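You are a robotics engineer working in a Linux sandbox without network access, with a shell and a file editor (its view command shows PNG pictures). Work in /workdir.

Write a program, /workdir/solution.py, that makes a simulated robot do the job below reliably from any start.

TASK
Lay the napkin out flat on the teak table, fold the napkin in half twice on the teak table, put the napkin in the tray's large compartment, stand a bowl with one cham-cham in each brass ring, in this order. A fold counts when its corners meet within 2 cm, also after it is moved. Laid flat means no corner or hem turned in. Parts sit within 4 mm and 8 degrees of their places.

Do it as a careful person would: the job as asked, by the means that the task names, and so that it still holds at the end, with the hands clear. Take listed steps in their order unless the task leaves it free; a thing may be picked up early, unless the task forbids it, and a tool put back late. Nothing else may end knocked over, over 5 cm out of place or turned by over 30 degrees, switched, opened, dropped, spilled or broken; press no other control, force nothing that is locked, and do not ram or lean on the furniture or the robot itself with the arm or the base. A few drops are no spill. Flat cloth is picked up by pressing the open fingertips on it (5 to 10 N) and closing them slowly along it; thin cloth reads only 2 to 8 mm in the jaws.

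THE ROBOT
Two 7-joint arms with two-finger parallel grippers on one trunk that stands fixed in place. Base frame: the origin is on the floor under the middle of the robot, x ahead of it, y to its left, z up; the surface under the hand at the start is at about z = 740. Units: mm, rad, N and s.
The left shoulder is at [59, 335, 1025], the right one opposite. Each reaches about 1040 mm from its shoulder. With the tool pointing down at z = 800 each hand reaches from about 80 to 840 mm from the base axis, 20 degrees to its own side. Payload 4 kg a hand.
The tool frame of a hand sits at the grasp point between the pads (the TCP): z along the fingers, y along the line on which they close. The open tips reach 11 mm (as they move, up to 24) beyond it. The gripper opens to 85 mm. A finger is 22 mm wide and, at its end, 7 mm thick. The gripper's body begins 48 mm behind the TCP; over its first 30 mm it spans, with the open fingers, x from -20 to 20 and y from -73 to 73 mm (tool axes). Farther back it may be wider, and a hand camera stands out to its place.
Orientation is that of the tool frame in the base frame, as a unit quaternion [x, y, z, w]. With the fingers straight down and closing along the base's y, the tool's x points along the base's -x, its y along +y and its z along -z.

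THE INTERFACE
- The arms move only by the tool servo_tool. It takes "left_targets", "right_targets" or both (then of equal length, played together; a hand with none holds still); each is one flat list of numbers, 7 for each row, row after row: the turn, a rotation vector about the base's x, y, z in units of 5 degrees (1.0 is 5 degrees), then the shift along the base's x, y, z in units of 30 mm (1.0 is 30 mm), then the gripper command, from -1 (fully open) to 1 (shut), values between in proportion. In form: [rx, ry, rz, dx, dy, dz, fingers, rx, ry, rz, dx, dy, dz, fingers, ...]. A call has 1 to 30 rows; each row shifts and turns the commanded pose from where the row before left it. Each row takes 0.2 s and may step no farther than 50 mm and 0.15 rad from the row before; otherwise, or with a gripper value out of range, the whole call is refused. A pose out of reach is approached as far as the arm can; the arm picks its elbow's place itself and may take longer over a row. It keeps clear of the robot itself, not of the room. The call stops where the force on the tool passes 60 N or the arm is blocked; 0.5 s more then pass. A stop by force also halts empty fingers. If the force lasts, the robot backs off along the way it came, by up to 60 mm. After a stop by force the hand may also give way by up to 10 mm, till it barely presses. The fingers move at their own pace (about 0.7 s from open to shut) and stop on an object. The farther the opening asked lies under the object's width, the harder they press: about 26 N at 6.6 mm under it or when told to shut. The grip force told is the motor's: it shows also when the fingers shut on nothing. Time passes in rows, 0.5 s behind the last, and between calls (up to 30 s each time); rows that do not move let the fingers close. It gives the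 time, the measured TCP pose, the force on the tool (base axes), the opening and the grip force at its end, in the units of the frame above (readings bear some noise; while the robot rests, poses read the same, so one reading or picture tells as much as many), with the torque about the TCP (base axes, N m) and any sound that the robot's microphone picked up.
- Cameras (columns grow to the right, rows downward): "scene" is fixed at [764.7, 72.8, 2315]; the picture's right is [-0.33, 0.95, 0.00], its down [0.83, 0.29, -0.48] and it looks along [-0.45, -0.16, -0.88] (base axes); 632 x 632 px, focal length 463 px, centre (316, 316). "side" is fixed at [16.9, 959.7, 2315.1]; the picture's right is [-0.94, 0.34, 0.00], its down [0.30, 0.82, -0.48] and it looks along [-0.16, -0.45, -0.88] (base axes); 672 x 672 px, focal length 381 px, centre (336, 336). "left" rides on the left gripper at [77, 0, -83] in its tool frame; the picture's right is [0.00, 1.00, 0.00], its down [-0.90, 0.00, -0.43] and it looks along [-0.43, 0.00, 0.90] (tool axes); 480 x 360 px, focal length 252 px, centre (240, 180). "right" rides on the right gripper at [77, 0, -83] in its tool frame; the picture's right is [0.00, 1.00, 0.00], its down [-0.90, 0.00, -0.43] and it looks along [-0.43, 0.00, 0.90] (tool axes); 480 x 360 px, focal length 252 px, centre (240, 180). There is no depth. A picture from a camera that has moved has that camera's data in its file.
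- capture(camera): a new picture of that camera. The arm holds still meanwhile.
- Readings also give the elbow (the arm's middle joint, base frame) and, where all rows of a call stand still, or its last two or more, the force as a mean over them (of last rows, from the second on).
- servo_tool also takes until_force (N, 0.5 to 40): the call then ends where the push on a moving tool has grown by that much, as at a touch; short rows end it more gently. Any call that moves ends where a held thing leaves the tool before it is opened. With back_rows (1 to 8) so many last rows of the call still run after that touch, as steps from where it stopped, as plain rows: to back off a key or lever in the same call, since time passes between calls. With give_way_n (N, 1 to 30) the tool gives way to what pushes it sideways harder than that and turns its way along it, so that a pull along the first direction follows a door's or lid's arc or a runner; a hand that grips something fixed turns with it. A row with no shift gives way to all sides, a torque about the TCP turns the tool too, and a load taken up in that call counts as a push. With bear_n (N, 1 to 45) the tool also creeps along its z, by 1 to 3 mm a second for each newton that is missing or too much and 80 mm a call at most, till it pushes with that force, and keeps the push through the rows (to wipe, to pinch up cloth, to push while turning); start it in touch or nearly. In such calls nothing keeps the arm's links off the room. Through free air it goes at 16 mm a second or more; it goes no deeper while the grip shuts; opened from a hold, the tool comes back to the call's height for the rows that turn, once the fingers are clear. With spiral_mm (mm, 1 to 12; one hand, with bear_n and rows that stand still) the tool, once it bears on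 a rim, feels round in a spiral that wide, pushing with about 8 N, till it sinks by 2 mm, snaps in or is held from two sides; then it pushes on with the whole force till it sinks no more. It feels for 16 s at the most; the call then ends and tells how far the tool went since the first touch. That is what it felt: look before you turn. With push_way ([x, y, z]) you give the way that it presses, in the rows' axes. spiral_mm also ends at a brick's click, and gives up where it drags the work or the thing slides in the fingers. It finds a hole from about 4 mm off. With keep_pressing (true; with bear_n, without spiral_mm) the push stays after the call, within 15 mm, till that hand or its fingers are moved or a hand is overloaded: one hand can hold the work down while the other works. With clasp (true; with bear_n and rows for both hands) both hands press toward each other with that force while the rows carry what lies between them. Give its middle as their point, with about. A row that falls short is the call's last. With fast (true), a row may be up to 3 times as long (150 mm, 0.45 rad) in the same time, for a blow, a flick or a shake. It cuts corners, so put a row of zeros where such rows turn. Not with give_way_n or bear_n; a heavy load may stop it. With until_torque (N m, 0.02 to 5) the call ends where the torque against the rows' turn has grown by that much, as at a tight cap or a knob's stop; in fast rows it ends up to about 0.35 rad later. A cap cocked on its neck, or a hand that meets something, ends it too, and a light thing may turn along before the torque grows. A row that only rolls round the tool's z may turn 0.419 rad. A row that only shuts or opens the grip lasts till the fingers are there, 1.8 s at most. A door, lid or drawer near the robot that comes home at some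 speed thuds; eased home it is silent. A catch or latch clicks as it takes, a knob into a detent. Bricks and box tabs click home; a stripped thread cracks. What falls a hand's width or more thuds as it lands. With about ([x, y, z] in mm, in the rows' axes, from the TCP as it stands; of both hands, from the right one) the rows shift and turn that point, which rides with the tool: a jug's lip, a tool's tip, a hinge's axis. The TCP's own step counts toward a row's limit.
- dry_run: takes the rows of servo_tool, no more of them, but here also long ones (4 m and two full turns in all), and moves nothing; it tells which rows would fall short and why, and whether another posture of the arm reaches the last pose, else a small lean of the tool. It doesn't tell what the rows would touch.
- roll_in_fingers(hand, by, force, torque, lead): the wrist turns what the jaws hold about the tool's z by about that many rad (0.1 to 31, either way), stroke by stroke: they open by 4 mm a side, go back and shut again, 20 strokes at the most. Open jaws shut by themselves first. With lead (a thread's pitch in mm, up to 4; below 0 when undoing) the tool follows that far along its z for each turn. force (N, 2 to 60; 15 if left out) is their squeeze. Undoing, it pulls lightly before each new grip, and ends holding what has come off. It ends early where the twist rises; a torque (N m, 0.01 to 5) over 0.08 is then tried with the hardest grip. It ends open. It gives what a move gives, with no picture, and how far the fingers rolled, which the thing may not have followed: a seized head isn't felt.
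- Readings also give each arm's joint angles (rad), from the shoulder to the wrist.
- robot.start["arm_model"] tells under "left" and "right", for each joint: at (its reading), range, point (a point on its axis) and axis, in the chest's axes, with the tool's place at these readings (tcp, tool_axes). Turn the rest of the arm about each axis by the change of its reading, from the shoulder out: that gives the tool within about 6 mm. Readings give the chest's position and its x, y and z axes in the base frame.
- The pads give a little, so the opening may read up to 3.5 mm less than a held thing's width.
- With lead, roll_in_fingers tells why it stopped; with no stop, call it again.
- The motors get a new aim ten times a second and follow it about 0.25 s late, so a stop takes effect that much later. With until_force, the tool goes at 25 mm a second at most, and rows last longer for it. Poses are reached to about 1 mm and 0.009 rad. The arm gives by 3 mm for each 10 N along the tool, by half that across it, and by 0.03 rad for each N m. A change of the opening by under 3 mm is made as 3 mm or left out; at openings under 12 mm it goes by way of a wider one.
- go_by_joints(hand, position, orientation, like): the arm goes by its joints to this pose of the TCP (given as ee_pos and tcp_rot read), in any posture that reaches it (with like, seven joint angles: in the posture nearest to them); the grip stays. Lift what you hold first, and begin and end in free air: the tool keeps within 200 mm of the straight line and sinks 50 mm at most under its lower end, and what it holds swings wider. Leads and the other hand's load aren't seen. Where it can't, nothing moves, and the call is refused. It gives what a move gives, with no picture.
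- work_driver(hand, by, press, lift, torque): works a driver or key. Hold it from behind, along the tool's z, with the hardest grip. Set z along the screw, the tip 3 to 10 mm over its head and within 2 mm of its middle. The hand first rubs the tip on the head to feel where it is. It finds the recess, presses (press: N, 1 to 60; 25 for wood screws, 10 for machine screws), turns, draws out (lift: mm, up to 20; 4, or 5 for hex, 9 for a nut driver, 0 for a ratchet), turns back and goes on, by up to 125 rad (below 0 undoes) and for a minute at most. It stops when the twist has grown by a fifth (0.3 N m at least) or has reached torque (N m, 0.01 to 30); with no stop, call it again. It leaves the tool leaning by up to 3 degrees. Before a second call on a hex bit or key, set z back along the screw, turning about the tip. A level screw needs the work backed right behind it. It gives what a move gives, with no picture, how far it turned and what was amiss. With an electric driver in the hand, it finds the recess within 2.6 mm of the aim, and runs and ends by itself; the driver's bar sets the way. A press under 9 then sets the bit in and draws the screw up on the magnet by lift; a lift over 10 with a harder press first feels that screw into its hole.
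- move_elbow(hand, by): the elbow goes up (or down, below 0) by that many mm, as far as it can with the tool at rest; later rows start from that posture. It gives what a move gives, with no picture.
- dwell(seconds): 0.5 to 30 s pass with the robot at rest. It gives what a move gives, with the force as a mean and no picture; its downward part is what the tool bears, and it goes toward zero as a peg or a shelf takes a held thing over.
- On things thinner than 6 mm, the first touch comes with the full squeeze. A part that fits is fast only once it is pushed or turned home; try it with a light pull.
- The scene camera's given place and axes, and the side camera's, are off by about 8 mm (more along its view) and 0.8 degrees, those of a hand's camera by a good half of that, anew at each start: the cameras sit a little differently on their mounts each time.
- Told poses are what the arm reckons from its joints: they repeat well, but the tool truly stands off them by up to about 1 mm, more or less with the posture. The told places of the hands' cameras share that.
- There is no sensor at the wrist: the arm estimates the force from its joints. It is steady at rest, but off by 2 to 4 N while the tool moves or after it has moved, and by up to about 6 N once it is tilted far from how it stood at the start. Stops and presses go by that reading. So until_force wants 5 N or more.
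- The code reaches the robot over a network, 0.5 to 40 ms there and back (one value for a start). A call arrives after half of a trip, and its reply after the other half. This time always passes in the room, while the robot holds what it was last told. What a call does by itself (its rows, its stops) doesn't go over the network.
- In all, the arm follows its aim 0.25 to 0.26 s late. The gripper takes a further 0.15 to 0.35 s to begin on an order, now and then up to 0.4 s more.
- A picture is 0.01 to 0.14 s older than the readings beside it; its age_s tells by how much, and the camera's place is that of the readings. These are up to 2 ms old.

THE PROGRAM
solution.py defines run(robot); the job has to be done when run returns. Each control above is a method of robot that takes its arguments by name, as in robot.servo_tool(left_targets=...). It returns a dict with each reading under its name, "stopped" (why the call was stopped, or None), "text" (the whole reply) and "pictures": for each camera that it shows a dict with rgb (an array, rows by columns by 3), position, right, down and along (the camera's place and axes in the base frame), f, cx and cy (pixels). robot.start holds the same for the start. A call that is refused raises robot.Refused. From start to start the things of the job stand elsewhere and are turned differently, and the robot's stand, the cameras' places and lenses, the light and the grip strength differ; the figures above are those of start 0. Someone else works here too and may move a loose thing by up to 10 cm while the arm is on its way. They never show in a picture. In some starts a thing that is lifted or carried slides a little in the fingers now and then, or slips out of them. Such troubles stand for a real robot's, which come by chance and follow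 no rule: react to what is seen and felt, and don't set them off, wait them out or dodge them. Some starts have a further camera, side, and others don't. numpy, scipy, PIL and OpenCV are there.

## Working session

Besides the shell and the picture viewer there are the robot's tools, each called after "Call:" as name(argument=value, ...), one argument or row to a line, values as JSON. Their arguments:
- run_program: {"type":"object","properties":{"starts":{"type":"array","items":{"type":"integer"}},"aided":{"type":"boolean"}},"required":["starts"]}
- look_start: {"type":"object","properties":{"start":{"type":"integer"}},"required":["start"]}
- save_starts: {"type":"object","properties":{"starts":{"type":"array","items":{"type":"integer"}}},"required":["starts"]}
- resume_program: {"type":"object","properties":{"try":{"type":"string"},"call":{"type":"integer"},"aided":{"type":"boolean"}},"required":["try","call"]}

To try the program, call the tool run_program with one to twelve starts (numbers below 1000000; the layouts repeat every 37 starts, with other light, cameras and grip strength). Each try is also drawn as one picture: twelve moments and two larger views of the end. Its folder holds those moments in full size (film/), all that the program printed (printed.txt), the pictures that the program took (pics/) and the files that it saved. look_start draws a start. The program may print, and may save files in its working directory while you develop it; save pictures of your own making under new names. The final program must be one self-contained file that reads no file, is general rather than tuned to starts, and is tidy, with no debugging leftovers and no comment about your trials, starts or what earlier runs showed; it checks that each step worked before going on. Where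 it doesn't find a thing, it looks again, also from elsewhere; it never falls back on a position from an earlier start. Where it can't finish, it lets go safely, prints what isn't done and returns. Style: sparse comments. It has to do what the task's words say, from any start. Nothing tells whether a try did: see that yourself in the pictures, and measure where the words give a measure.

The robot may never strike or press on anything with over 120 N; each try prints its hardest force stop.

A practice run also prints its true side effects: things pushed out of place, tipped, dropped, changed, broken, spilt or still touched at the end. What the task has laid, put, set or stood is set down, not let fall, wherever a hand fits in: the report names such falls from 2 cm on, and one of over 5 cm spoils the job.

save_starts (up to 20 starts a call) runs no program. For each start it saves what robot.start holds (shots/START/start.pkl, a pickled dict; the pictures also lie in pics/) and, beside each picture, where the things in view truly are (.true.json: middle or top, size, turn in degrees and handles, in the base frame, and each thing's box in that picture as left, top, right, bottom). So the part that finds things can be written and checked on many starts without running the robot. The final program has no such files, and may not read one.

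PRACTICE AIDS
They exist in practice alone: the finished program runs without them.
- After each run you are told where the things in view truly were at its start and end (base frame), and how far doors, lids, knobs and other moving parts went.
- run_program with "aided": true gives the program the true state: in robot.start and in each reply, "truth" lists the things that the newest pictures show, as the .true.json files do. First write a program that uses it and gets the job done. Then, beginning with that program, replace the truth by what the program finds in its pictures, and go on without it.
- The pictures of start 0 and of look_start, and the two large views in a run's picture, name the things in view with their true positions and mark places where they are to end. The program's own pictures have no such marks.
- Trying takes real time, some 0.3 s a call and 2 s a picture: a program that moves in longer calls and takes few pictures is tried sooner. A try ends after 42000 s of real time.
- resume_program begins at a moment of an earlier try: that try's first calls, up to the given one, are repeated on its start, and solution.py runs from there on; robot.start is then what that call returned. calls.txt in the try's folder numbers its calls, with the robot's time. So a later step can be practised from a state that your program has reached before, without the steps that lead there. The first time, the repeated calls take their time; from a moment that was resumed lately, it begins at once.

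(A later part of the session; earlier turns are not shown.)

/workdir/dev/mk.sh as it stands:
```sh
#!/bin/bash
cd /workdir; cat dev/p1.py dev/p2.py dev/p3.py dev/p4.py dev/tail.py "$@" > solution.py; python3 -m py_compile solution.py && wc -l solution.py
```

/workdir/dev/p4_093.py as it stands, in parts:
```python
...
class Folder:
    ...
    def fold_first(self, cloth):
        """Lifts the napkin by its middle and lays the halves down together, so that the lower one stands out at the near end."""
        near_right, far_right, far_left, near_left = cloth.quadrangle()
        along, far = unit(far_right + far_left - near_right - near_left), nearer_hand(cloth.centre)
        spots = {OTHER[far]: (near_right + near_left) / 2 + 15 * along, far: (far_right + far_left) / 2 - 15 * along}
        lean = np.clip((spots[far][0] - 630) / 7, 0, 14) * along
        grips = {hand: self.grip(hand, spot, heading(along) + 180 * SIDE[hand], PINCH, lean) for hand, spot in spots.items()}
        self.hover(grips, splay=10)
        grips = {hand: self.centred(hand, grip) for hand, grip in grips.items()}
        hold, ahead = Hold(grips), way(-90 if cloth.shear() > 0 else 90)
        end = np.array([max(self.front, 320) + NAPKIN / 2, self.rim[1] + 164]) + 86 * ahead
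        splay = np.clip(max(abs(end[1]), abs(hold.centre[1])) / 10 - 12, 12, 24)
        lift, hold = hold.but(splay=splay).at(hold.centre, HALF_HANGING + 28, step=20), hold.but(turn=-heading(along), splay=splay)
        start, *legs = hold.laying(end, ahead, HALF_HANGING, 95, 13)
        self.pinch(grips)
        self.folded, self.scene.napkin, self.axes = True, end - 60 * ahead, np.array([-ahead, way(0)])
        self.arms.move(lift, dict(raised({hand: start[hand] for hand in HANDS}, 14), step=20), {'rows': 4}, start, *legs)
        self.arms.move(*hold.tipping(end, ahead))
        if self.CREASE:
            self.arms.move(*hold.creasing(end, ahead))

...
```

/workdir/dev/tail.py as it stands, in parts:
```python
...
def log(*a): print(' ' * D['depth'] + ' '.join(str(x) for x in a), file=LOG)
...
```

View /workdir/dev/t.png

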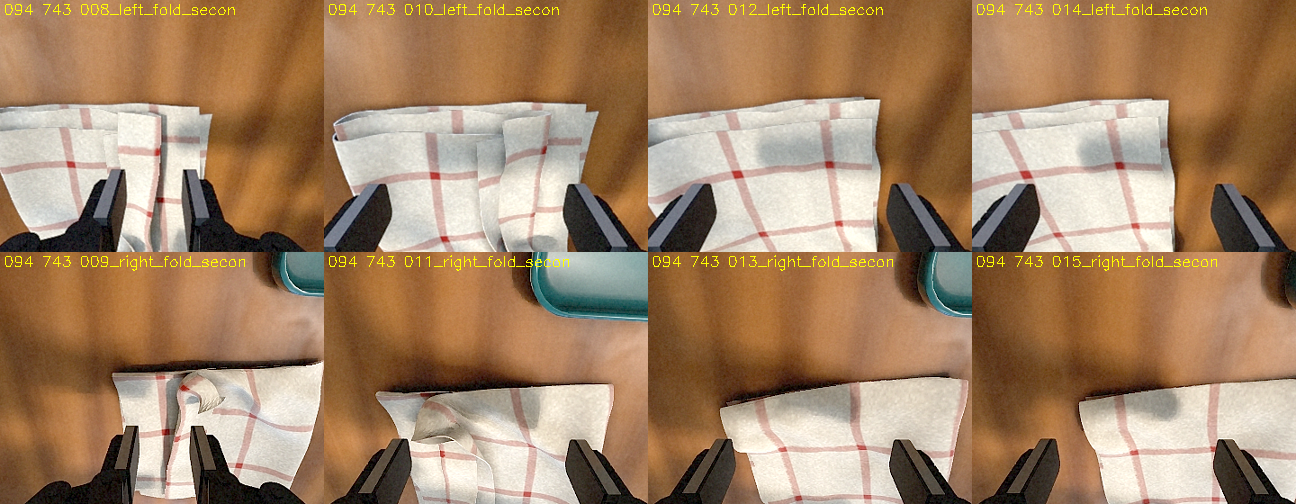

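```bash
cd /workdir; sed -i 's/way(-90 if cloth.shear() > 0 else 90)/way(-90 if cloth.shear() < 0 else 90)/; s/so that the lower one stands out at the near end/so that the upper one stands out at the near end/' dev/p4.py; sed -i 's/(0, 3, 2, 1) if cloth.shear() > 0/(0, 3, 2, 1) if cloth.shear() < 0/' dev/x41.py; dev/mk.sh dev/x41.py; python3 dev/t29.py 2>&1 | cut -c1-150 | awk '/X|FAR|STEP/ || /l[3-9][0-9]/ || / g[0-9]?[0-9]\|/ || /g10[0-9]/ || /g11[0-4]/'
```

```text
1657 solution.py
[683. 308.] 1 f1 l27/27 g133|f2 l37/37 g125|al l0/0 g218|sm l12/12 g216|st l11/8 g137 FAR728|sm2 l11/11 g203 FAR733
[ 733. -142.] -1 f1 l20/20 g135|f2 l37/37 g125|al l0/0 g220|sm l12/12 g207|st l5/0 g151|sm2 l12/12 g215
[ 733. -142.] 1 f1 l18/18 g127|f2 l31/31 g125|al l0/0 g217|sm l12/12 g207|st l5/0 g172|sm2 l12/12 g215
```

Call:
run_program(
  starts=[777,779,780,783,788,790,792,797,798,799,800,801],
  aided=true,
)

```text
start 777: the program ran to its end; ended at 414 s after 230 calls; force stops 0; side effects: none; picture: runs/095_start777/film.png
truly, at the start (base frame, mm): napkin middle [503.0, -54.0, 763.0], its own corners [[580.0, -128.0, 741.0], [569.0, -22.0, 741.0], [517.0, 51.0, 741.0], [397.0, -136.0, 741.0]], 28% lying open; teak table top [633.0, -42.0, 740.0], turned 90.0 degrees; tray's large compartment top [584.0, -350.0, 744.0], turned 90.0 degrees; steel katori bowl middle [538.0, 360.0, 754.0], turned -87.0 degrees; coconut cham-cham middle [681.0, 274.0, 755.0], turned 168.0 degrees; steel katori bowl middle [400.0, 163.0, 754.0], turned -167.0 degrees; coconut cham-cham middle [670.0, 220.0, 755.0], turned 168.0 degrees; teal tray middle [533.0, -350.0, 749.0], turned -90.0 degrees; sweets plate middle [675.0, 247.0, 748.0], turned 78.0 degrees
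truly, at the end (base frame, mm): napkin middle [584.0, -360.0, 747.0], its own corners [[516.0, -285.0, 745.0], [512.0, -290.0, 746.0], [505.0, -290.0, 745.0], [506.0, -292.0, 748.0]], 26% lying open; teak table top [633.0, -42.0, 740.0], turned 90.0 degrees; tray's large compartment top [584.0, -350.0, 744.0], turned 90.0 degrees; steel katori bowl middle [538.0, 360.0, 754.0], turned -87.0 degrees; coconut cham-cham middle [681.0, 274.0, 755.0], turned 168.0 degrees; steel katori bowl middle [400.0, 163.0, 754.0], turned -167.0 degrees; coconut cham-cham middle [670.0, 220.0, 755.0], turned 168.0 degrees; burner body middle [555.0, 675.0, 754.0], turned -90.0 degrees; large brass crown middle [555.0, 555.0, 747.0], turned -90.0 degrees

start 779: the program ran to its end; ended at 396 s after 222 calls; force stops 0; side effects: none; picture: runs/095_start779/film.png
truly, at the start (base frame, mm): napkin middle [533.0, -120.0, 766.0], its own corners [[630.0, -144.0, 741.0], [563.0, -73.0, 741.0], [528.0, -30.0, 741.0], [452.0, -220.0, 741.0]], 25% lying open; teak table top [583.0, -142.0, 740.0], turned 90.0 degrees; tray's large compartment top [534.0, -450.0, 744.0], turned 90.0 degrees; steel katori bowl middle [398.0, 240.0, 754.0], turned 144.0 degrees; coconut cham-cham middle [613.0, 137.0, 755.0], turned 157.0 degrees; steel katori bowl middle [408.0, 67.0, 754.0], turned 107.0 degrees; coconut cham-cham middle [592.0, 86.0, 755.0], turned 157.0 degrees; teal tray middle [483.0, -450.0, 749.0], turned -90.0 degrees; sweets plate middle [602.0, 111.0, 748.0], turned 67.0 degrees
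truly, at the end (base frame, mm): napkin middle [532.0, -463.0, 747.0], its own corners [[452.0, -395.0, 754.0], [458.0, -392.0, 754.0], [460.0, -390.0, 745.0], [464.0, -390.0, 750.0]], 26% lying open; teak table top [583.0, -142.0, 740.0], turned 90.0 degrees; tray's large compartment top [534.0, -450.0, 744.0], turned 90.0 degrees; steel katori bowl middle [398.0, 240.0, 754.0], turned 144.0 degrees; coconut cham-cham middle [613.0, 137.0, 755.0], turned 157.0 degrees; steel katori bowl middle [408.0, 67.0, 754.0], turned 107.0 degrees; coconut cham-cham middle [592.0, 86.0, 755.0], turned 157.0 degrees; burner body middle [505.0, 575.0, 754.0], turned -90.0 degrees; teal tray middle [483.0, -450.0, 749.0], turned -90.0 degrees; large brass crown middle [505.0, 455.0, 747.0], turned -90.0 degrees; table stove middle [585.0, 760.0, 775.0], turned -90.0 degrees

start 780: the program ran to its end; ended at 435 s after 227 calls; force stops 0; side effects: none; picture: runs/095_start780/film.png
truly, at the start (base frame, mm): napkin middle [395.0, 90.0, 767.0], its own corners [[482.0, 33.0, 741.0], [439.0, 132.0, 742.0], [392.0, 205.0, 741.0], [290.0, 13.0, 741.0]], 26% lying open; teak table top [483.0, 8.0, 740.0], turned 90.0 degrees; tray's large compartment top [434.0, -300.0, 744.0], turned 90.0 degrees; steel katori bowl middle [268.0, 447.0, 754.0], turned 66.0 degrees; coconut cham-cham middle [456.0, 315.0, 755.0], turned -176.0 degrees; steel katori bowl middle [279.0, 324.0, 754.0], turned 40.0 degrees; coconut cham-cham middle [460.0, 260.0, 755.0], turned -176.0 degrees; sweets plate middle [458.0, 287.0, 748.0], turned 94.0 degrees; teal tray middle [383.0, -300.0, 749.0], turned -90.0 degrees; chrome bezel middle [515.0, 572.0, 743.0], turned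 -90.0 degrees; stove knob middle [605.0, 575.0, 751.0], turned -55.0 degrees; large brass crown middle [405.0, 605.0, 747.0], turned -90.0 degrees
truly, at the end (base frame, mm): napkin middle [460.0, -13.0, 742.0], its own corners [[301.0, -169.0, 741.0], [602.0, -150.0, 741.0], [607.0, 83.0, 741.0], [305.0, 146.0, 741.0]], 93% lying open; teak table top [483.0, 8.0, 740.0], turned 90.0 degrees; tray's large compartment top [434.0, -300.0, 744.0], turned 90.0 degrees; steel katori bowl middle [268.0, 447.0, 754.0], turned 66.0 degrees; coconut cham-cham middle [456.0, 315.0, 755.0], turned -176.0 degrees; steel katori bowl middle [279.0, 324.0, 754.0], turned 40.0 degrees; coconut cham-cham middle [460.0, 260.0, 755.0], turned -176.0 degrees; large brass crown middle [405.0, 605.0, 747.0], turned -90.0 degrees; burner body middle [405.0, 725.0, 754.0], turned -90.0 degrees; chrome bezel middle [515.0, 572.0, 743.0], turned -90.0 degrees; blue spill dish middle [552.0, 700.0, 747.0], turned -90.0 degrees; stove knob middle [605.0, 575.0, 751.0], turned -55.0 degrees; table stove middle [485.0, 910.0, 775.0], turned -90.0 degrees; teal tray middle [383.0, -300.0, 749.0], turned -90.0 degrees
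Trying again: enough
Trying again: enough
Trying again: enough
Trying again: enough
Not done: the napkin is not folded twice and in the tray

start 783: the program ran to its end; ended at 247 s after 147 calls; force stops 0; side effects: none; picture: runs/095_start783/film.png
truly, at the start (base frame, mm): napkin middle [579.0, -140.0, 762.0], its own corners [[669.0, -194.0, 741.0], [622.0, -101.0, 741.0], [579.0, -38.0, 741.0], [483.0, -230.0, 741.0]], 28% lying open; teak table top [633.0, -142.0, 740.0], turned 90.0 degrees; tray's large compartment top [584.0, -450.0, 744.0], turned 90.0 degrees; steel katori bowl middle [438.0, 217.0, 754.0], turned 112.0 degrees; coconut cham-cham middle [629.0, 178.0, 755.0], turned 150.0 degrees; steel katori bowl middle [406.0, 80.0, 754.0], turned -24.0 degrees; coconut cham-cham middle [601.0, 130.0, 755.0], turned 150.0 degrees; sweets plate middle [615.0, 154.0, 748.0], turned 60.0 degrees; teal tray middle [533.0, -450.0, 749.0], turned -90.0 degrees; large brass crown middle [555.0, 455.0, 747.0], turned -90.0 degrees; chrome bezel middle [665.0, 422.0, 743.0], turned -90.0 degrees; stove knob middle [755.0, 425.0, 751.0], turned -55.0 degrees
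truly, at the end (base frame, mm): napkin middle [588.0, -463.0, 748.0], its own corners [[518.0, -381.0, 745.0], [518.0, -389.0, 745.0], [510.0, -385.0, 746.0], [556.0, -470.0, 755.0]], 26% lying open; teak table top [633.0, -142.0, 740.0], turned 90.0 degrees; tray's large compartment top [584.0, -450.0, 744.0], turned 90.0 degrees; steel katori bowl middle [438.0, 217.0, 754.0], turned 112.0 degrees; coconut cham-cham middle [629.0, 178.0, 755.0], turned 150.0 degrees; steel katori bowl middle [406.0, 80.0, 754.0], turned -24.0 degrees; coconut cham-cham middle [601.0, 130.0, 755.0], turned 150.0 degrees; burner body middle [555.0, 575.0, 754.0], turned -90.0 degrees; teal tray middle [533.0, -450.0, 749.0], turned -90.0 degrees; large brass crown middle [555.0, 455.0, 747.0], turned -90.0 degrees; table stove middle [635.0, 760.0, 775.0], turned -90.0 degrees
Trying again: the fingers do not hold the cloth

start 788: the program ran to its end; ended at 256 s after 152 calls; force stops 0; side effects: none; picture: runs/095_start788/film.png
truly, at the start (base frame, mm): napkin middle [628.0, -114.0, 765.0], its own corners [[734.0, -132.0, 741.0], [714.0, -39.0, 741.0], [588.0, -22.0, 742.0], [547.0, -219.0, 741.0]], 29% lying open; teak table top [683.0, -92.0, 740.0], turned 90.0 degrees; tray's large compartment top [634.0, -400.0, 744.0], turned 90.0 degrees; steel katori bowl middle [517.0, 344.0, 754.0], turned -40.0 degrees; coconut cham-cham middle [727.0, 205.0, 755.0], turned -154.0 degrees; steel katori bowl middle [482.0, 144.0, 754.0], turned -150.0 degrees; coconut cham-cham middle [751.0, 156.0, 755.0], turned -154.0 degrees; sweets plate middle [739.0, 181.0, 748.0], turned 116.0 degrees; teal tray middle [583.0, -400.0, 749.0], turned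 -90.0 degrees; large brass crown middle [605.0, 505.0, 747.0], turned -90.0 degrees; chrome bezel middle [715.0, 472.0, 743.0], turned -90.0 degrees
truly, at the end (base frame, mm): napkin middle [641.0, -171.0, 743.0], its own corners [[583.0, -85.0, 741.0], [577.0, -93.0, 741.0], [565.0, -88.0, 751.0], [617.0, -168.0, 751.0]], 27% lying open; teak table top [683.0, -92.0, 740.0], turned 90.0 degrees; tray's large compartment top [634.0, -400.0, 744.0], turned 90.0 degrees; steel katori bowl middle [517.0, 344.0, 754.0], turned -40.0 degrees; coconut cham-cham middle [727.0, 205.0, 755.0], turned -154.0 degrees; steel katori bowl middle [482.0, 144.0, 754.0], turned -150.0 degrees; coconut cham-cham middle [751.0, 156.0, 755.0], turned -154.0 degrees; burner body middle [605.0, 625.0, 754.0], turned -90.0 degrees; large brass crown middle [605.0, 505.0, 747.0], turned -90.0 degrees
Trying again: the fingers do not hold the cloth
Trying again: the fingers do not hold the cloth
Trying again: the fingers do not hold the cloth
Trying again: the napkin does not lie as it should
Trying again: enough
Trying again: enough
Trying again: enough
Not done: the napkin is not folded twice and in the tray

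start 790: the program ran to its end; ended at 322 s after 177 calls; force stops 0; side effects: none; picture: runs/095_start790/film.png
truly, at the start (base frame, mm): napkin middle [624.0, 315.0, 763.0], its own corners [[704.0, 241.0, 741.0], [688.0, 343.0, 740.0], [636.0, 405.0, 741.0], [510.0, 241.0, 741.0]], 30% lying open; teak table top [683.0, 308.0, 740.0], turned 90.0 degrees; tray's large compartment top [634.0, 0.0, 744.0], turned 90.0 degrees; steel katori bowl middle [487.0, 676.0, 754.0], turned 100.0 degrees; coconut cham-cham middle [716.0, 561.0, 755.0], turned -155.0 degrees; steel katori bowl middle [476.0, 558.0, 754.0], turned 179.0 degrees; coconut cham-cham middle [739.0, 511.0, 755.0], turned -155.0 degrees; teal tray middle [583.0, 0.0, 749.0], turned -90.0 degrees
truly, at the end (base frame, mm): napkin middle [633.0, 224.0, 744.0], its own corners [[593.0, 298.0, 741.0], [576.0, 284.0, 741.0], [555.0, 285.0, 741.0], [553.0, 312.0, 741.0]], 28% lying open; teak table top [683.0, 308.0, 740.0], turned 90.0 degrees; tray's large compartment top [634.0, 0.0, 744.0], turned 90.0 degrees; steel katori bowl middle [487.0, 676.0, 754.0], turned 100.0 degrees; coconut cham-cham middle [716.0, 561.0, 755.0], turned -155.0 degrees; steel katori bowl middle [476.0, 558.0, 754.0], turned 179.0 degrees; coconut cham-cham middle [739.0, 511.0, 755.0], turned -155.0 degrees
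Trying again: the fingers do not hold the cloth
Trying again: the fingers do not hold the cloth
Trying again: the fingers do not hold the cloth
Trying again: the napkin does not lie as it should
Trying again: enough
Trying again: enough
Trying again: enough
Not done: the napkin is not folded twice and in the tray

start 792: the program ran to its end; ended at 227 s after 140 calls; force stops 0; side effects: none; picture: runs/095_start792/film.png
truly, at the start (base frame, mm): napkin middle [474.0, -76.0, 761.0], its own corners [[569.0, -85.0, 741.0], [531.0, -5.0, 741.0], [454.0, 48.0, 741.0], [374.0, -171.0, 741.0]], 32% lying open; teak table top [583.0, -42.0, 740.0], turned 90.0 degrees; tray's large compartment top [534.0, -350.0, 744.0], turned 90.0 degrees; steel katori bowl middle [443.0, 371.0, 754.0], turned -106.0 degrees; coconut cham-cham middle [600.0, 161.0, 755.0], turned -173.0 degrees; steel katori bowl middle [372.0, 208.0, 754.0], turned -78.0 degrees; coconut cham-cham middle [607.0, 106.0, 755.0], turned -173.0 degrees; teal tray middle [483.0, -350.0, 749.0], turned -90.0 degrees; sweets plate middle [604.0, 134.0, 748.0], turned 97.0 degrees
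truly, at the end (base frame, mm): napkin middle [540.0, -355.0, 747.0], its own corners [[470.0, -267.0, 745.0], [471.0, -271.0, 746.0], [473.0, -266.0, 750.0], [494.0, -380.0, 752.0]], 27% lying open; teak table top [583.0, -42.0, 740.0], turned 90.0 degrees; tray's large compartment top [534.0, -351.0, 744.0], turned 91.0 degrees; steel katori bowl middle [443.0, 371.0, 754.0], turned -106.0 degrees; coconut cham-cham middle [596.0, 201.0, 755.0], turned -170.0 degrees; steel katori bowl middle [372.0, 208.0, 754.0], turned -78.0 degrees; coconut cham-cham middle [606.0, 147.0, 755.0], turned -170.0 degrees; burner body middle [505.0, 675.0, 754.0], turned -90.0 degrees; large brass crown middle [505.0, 555.0, 747.0], turned -90.0 degrees; teal tray middle [483.0, -351.0, 749.0], turned -89.0 degrees; chrome bezel middle [615.0, 522.0, 743.0], turned -90.0 degrees

start 797: the program ran to its end; ended at 452 s after 208 calls; force stops 0; side effects: none; picture: runs/095_start797/film.png
truly, at the start (base frame, mm): napkin middle [434.0, -92.0, 766.0], its own corners [[528.0, -145.0, 741.0], [476.0, -56.0, 741.0], [436.0, 20.0, 741.0], [331.0, -172.0, 741.0]], 27% lying open; teak table top [483.0, -92.0, 740.0], turned 90.0 degrees; tray's large compartment top [434.0, -400.0, 744.0], turned 90.0 degrees; steel katori bowl middle [350.0, 220.0, 754.0], turned -6.0 degrees; coconut cham-cham middle [542.0, 121.0, 755.0], turned 163.0 degrees; steel katori bowl middle [331.0, 114.0, 754.0], turned -77.0 degrees; coconut cham-cham middle [525.0, 69.0, 755.0], turned 163.0 degrees; sweets plate middle [534.0, 95.0, 748.0], turned 73.0 degrees; teal tray middle [383.0, -400.0, 749.0], turned -90.0 degrees
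truly, at the end (base frame, mm): napkin middle [459.0, -123.0, 741.0], its own corners [[615.0, -284.0, 741.0], [603.0, 16.0, 741.0], [302.0, 38.0, 741.0], [299.0, -277.0, 741.0]], 100% lying open; teak table top [483.0, -92.0, 740.0], turned 90.0 degrees; tray's large compartment top [434.0, -403.0, 744.0], turned 91.0 degrees; steel katori bowl middle [350.0, 220.0, 754.0], turned -6.0 degrees; coconut cham-cham middle [539.0, 149.0, 755.0], turned 165.0 degrees; steel katori bowl middle [331.0, 114.0, 754.0], turned -77.0 degrees; coconut cham-cham middle [525.0, 96.0, 755.0], turned 165.0 degrees; burner body middle [405.0, 625.0, 754.0], turned -90.0 degrees; large brass crown middle [405.0, 505.0, 747.0], turned -90.0 degrees; teal tray middle [383.0, -404.0, 749.0], turned -89.0 degrees; table stove middle [485.0, 810.0, 775.0], turned -90.0 degrees; blue spill dish middle [552.0, 600.0, 747.0], turned -90.0 degrees; chrome bezel middle [515.0, 472.0, 743.0], turned -90.0 degrees; stove knob middle [605.0, 475.0, 751.0], turned -55.0 degrees
Trying again: enough
Trying again: enough
Trying again: enough
Trying again: enough
Not done: the napkin is not folded twice and in the tray

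start 798: the program ran to its end; ended at 330 s after 173 calls; force stops 0; side effects: none; picture: runs/095_start798/film.png
truly, at the start (base frame, mm): napkin middle [410.0, -228.0, 764.0], its own corners [[496.0, -292.0, 741.0], [470.0, -189.0, 741.0], [443.0, -129.0, 741.0], [284.0, -282.0, 741.0]], 26% lying open; teak table top [533.0, -242.0, 740.0], turned 90.0 degrees; tray's large compartment top [484.0, -550.0, 744.0], turned 90.0 degrees; steel katori bowl middle [335.0, 143.0, 754.0], turned 150.0 degrees; coconut cham-cham middle [548.0, 109.0, 755.0], turned 150.0 degrees; steel katori bowl middle [364.0, -7.0, 754.0], turned -150.0 degrees; coconut cham-cham middle [521.0, 61.0, 755.0], turned 150.0 degrees; teal tray middle [433.0, -550.0, 749.0], turned -90.0 degrees; sweets plate middle [535.0, 85.0, 748.0], turned 60.0 degrees
truly, at the end (base frame, mm): napkin middle [485.0, -545.0, 748.0], its own corners [[546.0, -453.0, 745.0], [546.0, -469.0, 745.0], [535.0, -462.0, 745.0], [550.0, -463.0, 750.0]], 26% lying open; teak table top [533.0, -242.0, 740.0], turned 90.0 degrees; tray's large compartment top [484.0, -550.0, 744.0], turned 90.0 degrees; steel katori bowl middle [335.0, 143.0, 754.0], turned 150.0 degrees; coconut cham-cham middle [548.0, 109.0, 755.0], turned 150.0 degrees; steel katori bowl middle [364.0, -7.0, 754.0], turned -150.0 degrees; coconut cham-cham middle [521.0, 61.0, 755.0], turned 150.0 degrees; teal tray middle [433.0, -550.0, 749.0], turned -90.0 degrees; table stove middle [535.0, 660.0, 775.0], turned -90.0 degrees; burner body middle [455.0, 475.0, 754.0], turned -90.0 degrees; large brass crown middle [455.0, 355.0, 747.0], turned -90.0 degrees

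start 799: the program ran to its end; ended at 272 s after 134 calls; force stops 0; side effects: none; picture: runs/095_start799/film.png
truly, at the start (base frame, mm): napkin middle [686.0, -104.0, 767.0], its own corners [[774.0, -157.0, 741.0], [722.0, -62.0, 740.0], [677.0, -6.0, 741.0], [586.0, -186.0, 748.0]], 24% lying open; teak table top [733.0, -142.0, 740.0], turned 90.0 degrees; tray's large compartment top [684.0, -450.0, 744.0], turned 90.0 degrees; steel katori bowl middle [515.0, 267.0, 754.0], turned -65.0 degrees; coconut cham-cham middle [675.0, 169.0, 755.0], turned -162.0 degrees; steel katori bowl middle [504.0, 80.0, 754.0], turned 83.0 degrees; coconut cham-cham middle [692.0, 117.0, 755.0], turned -162.0 degrees; sweets plate middle [684.0, 143.0, 748.0], turned 108.0 degrees; teal tray middle [633.0, -450.0, 749.0], turned -90.0 degrees; large brass crown middle [655.0, 455.0, 747.0], turned -90.0 degrees; chrome bezel middle [765.0, 422.0, 743.0], turned -90.0 degrees
truly, at the end (base frame, mm): napkin middle [626.0, -223.0, 742.0], its own corners [[453.0, -169.0, 748.0], [481.0, -145.0, 742.0], [797.0, -172.0, 741.0], [761.0, -130.0, 741.0]], 53% lying open; teak table top [733.0, -142.0, 740.0], turned 90.0 degrees; tray's large compartment top [684.0, -450.0, 744.0], turned 90.0 degrees; steel katori bowl middle [515.0, 267.0, 754.0], turned -65.0 degrees; coconut cham-cham middle [675.0, 169.0, 755.0], turned -162.0 degrees; steel katori bowl middle [504.0, 80.0, 754.0], turned 83.0 degrees; coconut cham-cham middle [692.0, 117.0, 755.0], turned -162.0 degrees
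Trying again: the napkin does not lie as it should
Trying again: enough
Trying again: enough
Trying again: enough
Not done: the napkin is not folded twice and in the tray

start 800: the program ran to its end; ended at 106 s after 51 calls; force stops 0; side effects: none; picture: runs/095_start800/film.png
truly, at the start (base frame, mm): napkin middle [549.0, 280.0, 767.0], its own corners [[641.0, 223.0, 741.0], [594.0, 319.0, 741.0], [543.0, 412.0, 741.0], [447.0, 202.0, 741.0]], 29% lying open; teak table top [683.0, 208.0, 740.0], turned 90.0 degrees; tray's large compartment top [634.0, -100.0, 744.0], turned 90.0 degrees; steel katori bowl middle [483.0, 599.0, 754.0], turned 121.0 degrees; coconut cham-cham middle [676.0, 520.0, 755.0], turned 166.0 degrees; steel katori bowl middle [458.0, 464.0, 754.0], turned -112.0 degrees; coconut cham-cham middle [663.0, 467.0, 755.0], turned 166.0 degrees; sweets plate middle [669.0, 494.0, 748.0], turned 76.0 degrees; teal tray middle [583.0, -100.0, 749.0], turned -90.0 degrees
truly, at the end (base frame, mm): napkin middle [572.0, 133.0, 742.0], its own corners [[739.0, 196.0, 741.0], [714.0, 211.0, 741.0], [403.0, 194.0, 741.0], [424.0, 215.0, 741.0]], 51% lying open; teak table top [683.0, 208.0, 740.0], turned 90.0 degrees; tray's large compartment top [634.0, -100.0, 744.0], turned 90.0 degrees; steel katori bowl middle [483.0, 599.0, 754.0], turned 121.0 degrees; coconut cham-cham middle [676.0, 520.0, 755.0], turned 166.0 degrees; steel katori bowl middle [458.0, 464.0, 754.0], turned -112.0 degrees; coconut cham-cham middle [663.0, 467.0, 755.0], turned 166.0 degrees
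Trying again: the napkin does not lie as it should
Trying again: enough
Trying again: enough
Trying again: enough
Not done: the napkin is not folded twice and in the tray

start 801: the program ran to its end; ended at 320 s after 177 calls; force stops 0; side effects: none; picture: runs/095_start801/film.png
truly, at the start (base frame, mm): napkin middle [441.0, 28.0, 766.0], its own corners [[538.0, -2.0, 741.0], [544.0, 90.0, 741.0], [428.0, 117.0, 743.0], [348.0, -55.0, 741.0]], 24% lying open; teak table top [533.0, 58.0, 740.0], turned 90.0 degrees; tray's large compartment top [484.0, -250.0, 744.0], turned 90.0 degrees; steel katori bowl middle [320.0, 456.0, 754.0], turned -166.0 degrees; coconut cham-cham middle [457.0, 383.0, 755.0], turned -169.0 degrees; steel katori bowl middle [306.0, 279.0, 754.0], turned 11.0 degrees; coconut cham-cham middle [468.0, 329.0, 755.0], turned -169.0 degrees; sweets plate middle [463.0, 356.0, 748.0], turned 101.0 degrees; chrome bezel middle [565.0, 622.0, 743.0], turned -90.0 degrees; large brass crown middle [455.0, 655.0, 747.0], turned -90.0 degrees; teal tray middle [433.0, -250.0, 749.0], turned -90.0 degrees; stove knob middle [655.0, 625.0, 751.0], turned -55.0 degrees
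truly, at the end (base frame, mm): napkin middle [479.0, -264.0, 747.0], its own corners [[554.0, -188.0, 745.0], [556.0, -197.0, 746.0], [552.0, -198.0, 745.0], [539.0, -187.0, 753.0]], 25% lying open; teak table top [533.0, 58.0, 740.0], turned 90.0 degrees; tray's large compartment top [484.0, -250.0, 744.0], turned 90.0 degrees; steel katori bowl middle [320.0, 456.0, 754.0], turned -166.0 degrees; coconut cham-cham middle [457.0, 383.0, 755.0], turned -169.0 degrees; steel katori bowl middle [306.0, 279.0, 754.0], turned 11.0 degrees; coconut cham-cham middle [468.0, 329.0, 755.0], turned -169.0 degrees; large brass crown middle [455.0, 655.0, 747.0], turned -90.0 degrees; burner body middle [455.0, 775.0, 754.0], turned -90.0 degrees; chrome bezel middle [565.0, 622.0, 743.0], turned -90.0 degrees; sweets plate middle [463.0, 356.0, 748.0], turned 101.0 degrees; blue spill dish middle [602.0, 750.0, 747.0], turned -90.0 degrees
```

```bash
cd /workdir; cat > dev/b.sh <<'E'
#!/bin/bash
cd /workdir; for d in runs/$1_*; do echo "== ${d##*start} $(grep -c '> spread' $d/log.txt) spreads $(grep -h ORDER $d/log.txt | tr -d ' ' | tr '\n' ' ')"; grep -hE "${2:-RESULT|TROUB|Error}" $d/log.txt | sed 's/^ *//; s/RESULT //; s/STAGE /  /; s/  */ /g; s/\[ /[/g' | cut -c1-120 | head -${3:-12}; done
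E
chmod +x dev/b.sh; dev/b.sh 095
```

```text
== 777 6 spreads ORDER[3,2,1,0]shear-1 
strip crease True u 1 B-A [0 1 1] C-D [5 -9 1] len 307 317 rect [157 327] skew 3 C [683. -38. 742.]
second max 16 A [5 7] B [9 5] D [-6 6] z [4 1 2 1] short [10 0] rect [164 165] v 9
align max 15 A [8 3] B [9 4] D [-6 6] z [4 1 2 1] short [3 0] rect [157 171] v 88
stow max 13 A [6 -2] B [7 0] D [-4 5] z [8 5 6 5] short [4 1] rect [155 171] v 91
== 779 5 spreads ORDER[1,0,3,2]shear-3 
strip crease True u 1 B-A [9 4 0] C-D [-4 -6 12] len 306 317 rect [160 326] skew 2 C [631. -137. 754.]
second max 17 A [6 -8] B [12 -6] D [4 2] z [12 13 7 1] short [6 10] rect [161 172] v 14
align max 16 A [9 -9] B [12 -6] D [4 2] z [11 12 6 1] short [4 13] rect [159 176] v 89
smooth max 16 A [8 -7] B [12 -5] D [3 2] z [12 12 7 1] short [4 4] rect [159 175] v 80
stow max 14 A [6 -2] B [12 -4] D [4 0] z [14 14 10 5] short [0 8] rect [156 179] v 92
== 780 10 spreads 
== 783 1 spreads ORDER[3,2,1,0]shear-13 
strip crease True u 1 B-A [5 -6 1] C-D [1 -9 1] len 312 315 rect [155 325] skew 2 C [670. -141. 742.]
second max 95 A [-36 -77] B [6 6] D [-2 10] z [13 1 1 1] short [0 0] rect [161 162] v 15
align max 94 A [-38 -78] B [6 5] D [-2 9] z [3 1 1 1] short [0 0] rect [157 167] v 88
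TROUBLE the fingers do not hold the cloth
TROUBLE the fingers do not hold the cloth
stow max 93 A [-41 -74] B [6 6] D [-2 9] z [10 1 1 1] short [0 2] rect [157 167] v 87
stow max 97 A [-40 -80] B [8 4] D [0 8] z [15 6 5 5] short [0 0] rect [158 169] v 88
== 788 1 spreads ORDER[3,2,1,0]shear-20 
strip crease False u 1 B-A [11 -7 0] C-D [6 -11 0] len 312 316 rect [157 330] skew 1 C [722. -92. 741.]
second max 91 A [-38 -74] B [9 1] D [-6 9] z [18 15 1 1] short [0 0] rect [163 170] v 7
align max 92 A [-43 -74] B [10 0] D [-5 9] z [8 16 1 1] short [0 2] rect [161 169] v 87
TROUBLE the fingers do not hold the cloth
TROUBLE the fingers do not hold the cloth
stow max 95 A [-46 -73] B [12 2] D [-5 8] z [9 13 1 1] short [0 2] rect [161 173] v 86
TROUBLE the fingers do not hold the cloth
TROUBLE the fingers do not hold the cloth
stow max 95 A [-47 -72] B [12 3] D [-5 9] z [10 12 1 1] short [0 2] rect [160 173] v 84
TROUBLE the fingers do not hold the cloth
TROUBLE the fingers do not hold the cloth
stow max 95 A [-48 -70] B [12 4] D [-5 9] z [11 11 1 1] short [0 4] rect [160 173] v 84
== 790 2 spreads ORDER[3,2,1,0]shear-12 
strip crease False u 1 B-A [1 -10 1] C-D [8 -13 0] len 313 317 rect [169 328] skew -2 C [727. 304. 741.]
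second max 41 A [20 23] B [22 -2] D [-17 15] z [1 1 1 1] short [7 46] rect [172 177] v 9
align max 40 A [21 20] B [20 0] D [-17 15] z [1 1 1 1] short [5 0] rect [168 183] v 89
TROUBLE the fingers do not hold the cloth
TROUBLE the fingers do not hold the cloth
stow max 42 A [23 25] B [20 -1] D [-17 15] z [2 1 1 1] short [5 0] rect [169 185] v 87
TROUBLE the fingers do not hold the cloth
TROUBLE the fingers do not hold the cloth
stow max 42 A [24 27] B [21 0] D [-16 15] z [3 1 1 1] short [4 0] rect [169 183] v 87
TROUBLE the fingers do not hold the cloth
TROUBLE the fingers do not hold the cloth
stow max 42 A [25 27] B [21 0] D [-16 15] z [1 1 1 1] short [5 0] rect [170 184] v 87
== 792 1 spreads ORDER[3,2,1,0]shear-17 
strip crease False u 1 B-A [11 -3 0] C-D [2 -6 1] len 312 316 rect [158 330] skew 3 C [624. -35. 742.]
second max 107 A [-23 -99] B [-3 6] D [-2 6] z [8 7 2 1] short [2 0] rect [162 171] v -3
align max 109 A [-28 -99] B [-3 6] D [-1 6] z [9 7 2 1] short [0 0] rect [165 165] v 87
stow max 116 A [-22 -109] B [-2 5] D [1 4] z [12 10 6 5] short [0 0] rect [166 174] v 91
== 797 8 spreads 
== 798 2 spreads ORDER[3,0,1,2]shear13 
strip crease False u -1 B-A [4 -13 0] C-D [14 -11 -2] len 315 313 rect [164 328] skew 2 C [631. -333. 742.]
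second max 40 A [11 -19] B [3 11] D [-12 13] z [5 1 1 2] short [0 28] rect [167 169] v -6
align max 39 A [10 -20] B [4 11] D [-11 13] z [4 1 1 2] short [0 32] rect [166 168] v 90
smooth max 20 A [6 4] B [3 15] D [-11 11] z [8 1 1 1] short [0 13] rect [161 166] v 91
smooth max 18 A [5 7] B [4 16] D [-11 12] z [7 1 1 1] short [0 11] rect [161 165] v 96
stow max 19 A [6 1] B [2 16] D [-10 9] z [10 5 5 5] short [0 18] rect [166 166] v 91
smooth max 16 A [6 3] B [3 16] D [-9 9] z [8 5 5 5] short [0 18] rect [163 167] v 99
smooth max 16 A [5 5] B [3 16] D [-10 9] z [10 5 5 5] short [0 15] rect [164 166] v 101
== 799 5 spreads ORDER[1,0,3,2]shear-6 
strip crease True u 1 B-A [-24 -28 6] C-D [42 -36 0] len 311 317 rect [172 349] skew 3 C [761. -130. 741.]
== 800 1 spreads ORDER[3,2,1,0]shear-9 
strip crease False u 1 B-A [-21 -21 0] C-D [15 -25 0] len 311 316 rect [158 337] skew 0 C [714. 211. 741.]
== 801 3 spreads ORDER[3,0,1,2]shear4 
strip crease True u -1 B-A [15 -1 0] C-D [5 5 1] len 313 307 rect [157 329] skew -1 C [625. -27. 746.]
second max 22 A [-14 13] B [2 12] D [-3 -2] z [13 1 4 1] short [20 2] rect [161 170] v -19
align max 22 A [-13 13] B [1 13] D [-3 -2] z [13 1 4 1] short [15 3] rect [160 164] v 91
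stow max 21 A [-17 10] B [-2 9] D [-4 -1] z [13 5 6 5] short [16 3] rect [155 165] v 90
```

```bash
cd /workdir; wc -l dev/p*.py dev/tail.py dev/x41.py; ls runs | tail -15
```

```text
   436 dev/p1.py
   392 dev/p1_065.py
   417 dev/p1_071.py
   421 dev/p1_076.py
   433 dev/p1_085.py
   430 dev/p1_089.py
   359 dev/p1n.py
   186 dev/p2.py
   365 dev/p3.py
   548 dev/p4.py
   293 dev/p4_020.py
   310 dev/p4_028.py
   382 dev/p4_033.py
   403 dev/p4_047.py
   427 dev/p4_048.py
   431 dev/p4_058.py
   447 dev/p4_065.py
   478 dev/p4_071.py
   517 dev/p4_076.py
   514 dev/p4_085.py
   526 dev/p4_089.py
   546 dev/p4_093.py
    67 dev/tail.py
    55 dev/x41.py
  9383 total
092_start743
093_start750
094_start743
095_start777
095_start779
095_start780
095_start783
095_start788
095_start790
095_start792
095_start797
095_start798
095_start799
095_start800
095_start801
```

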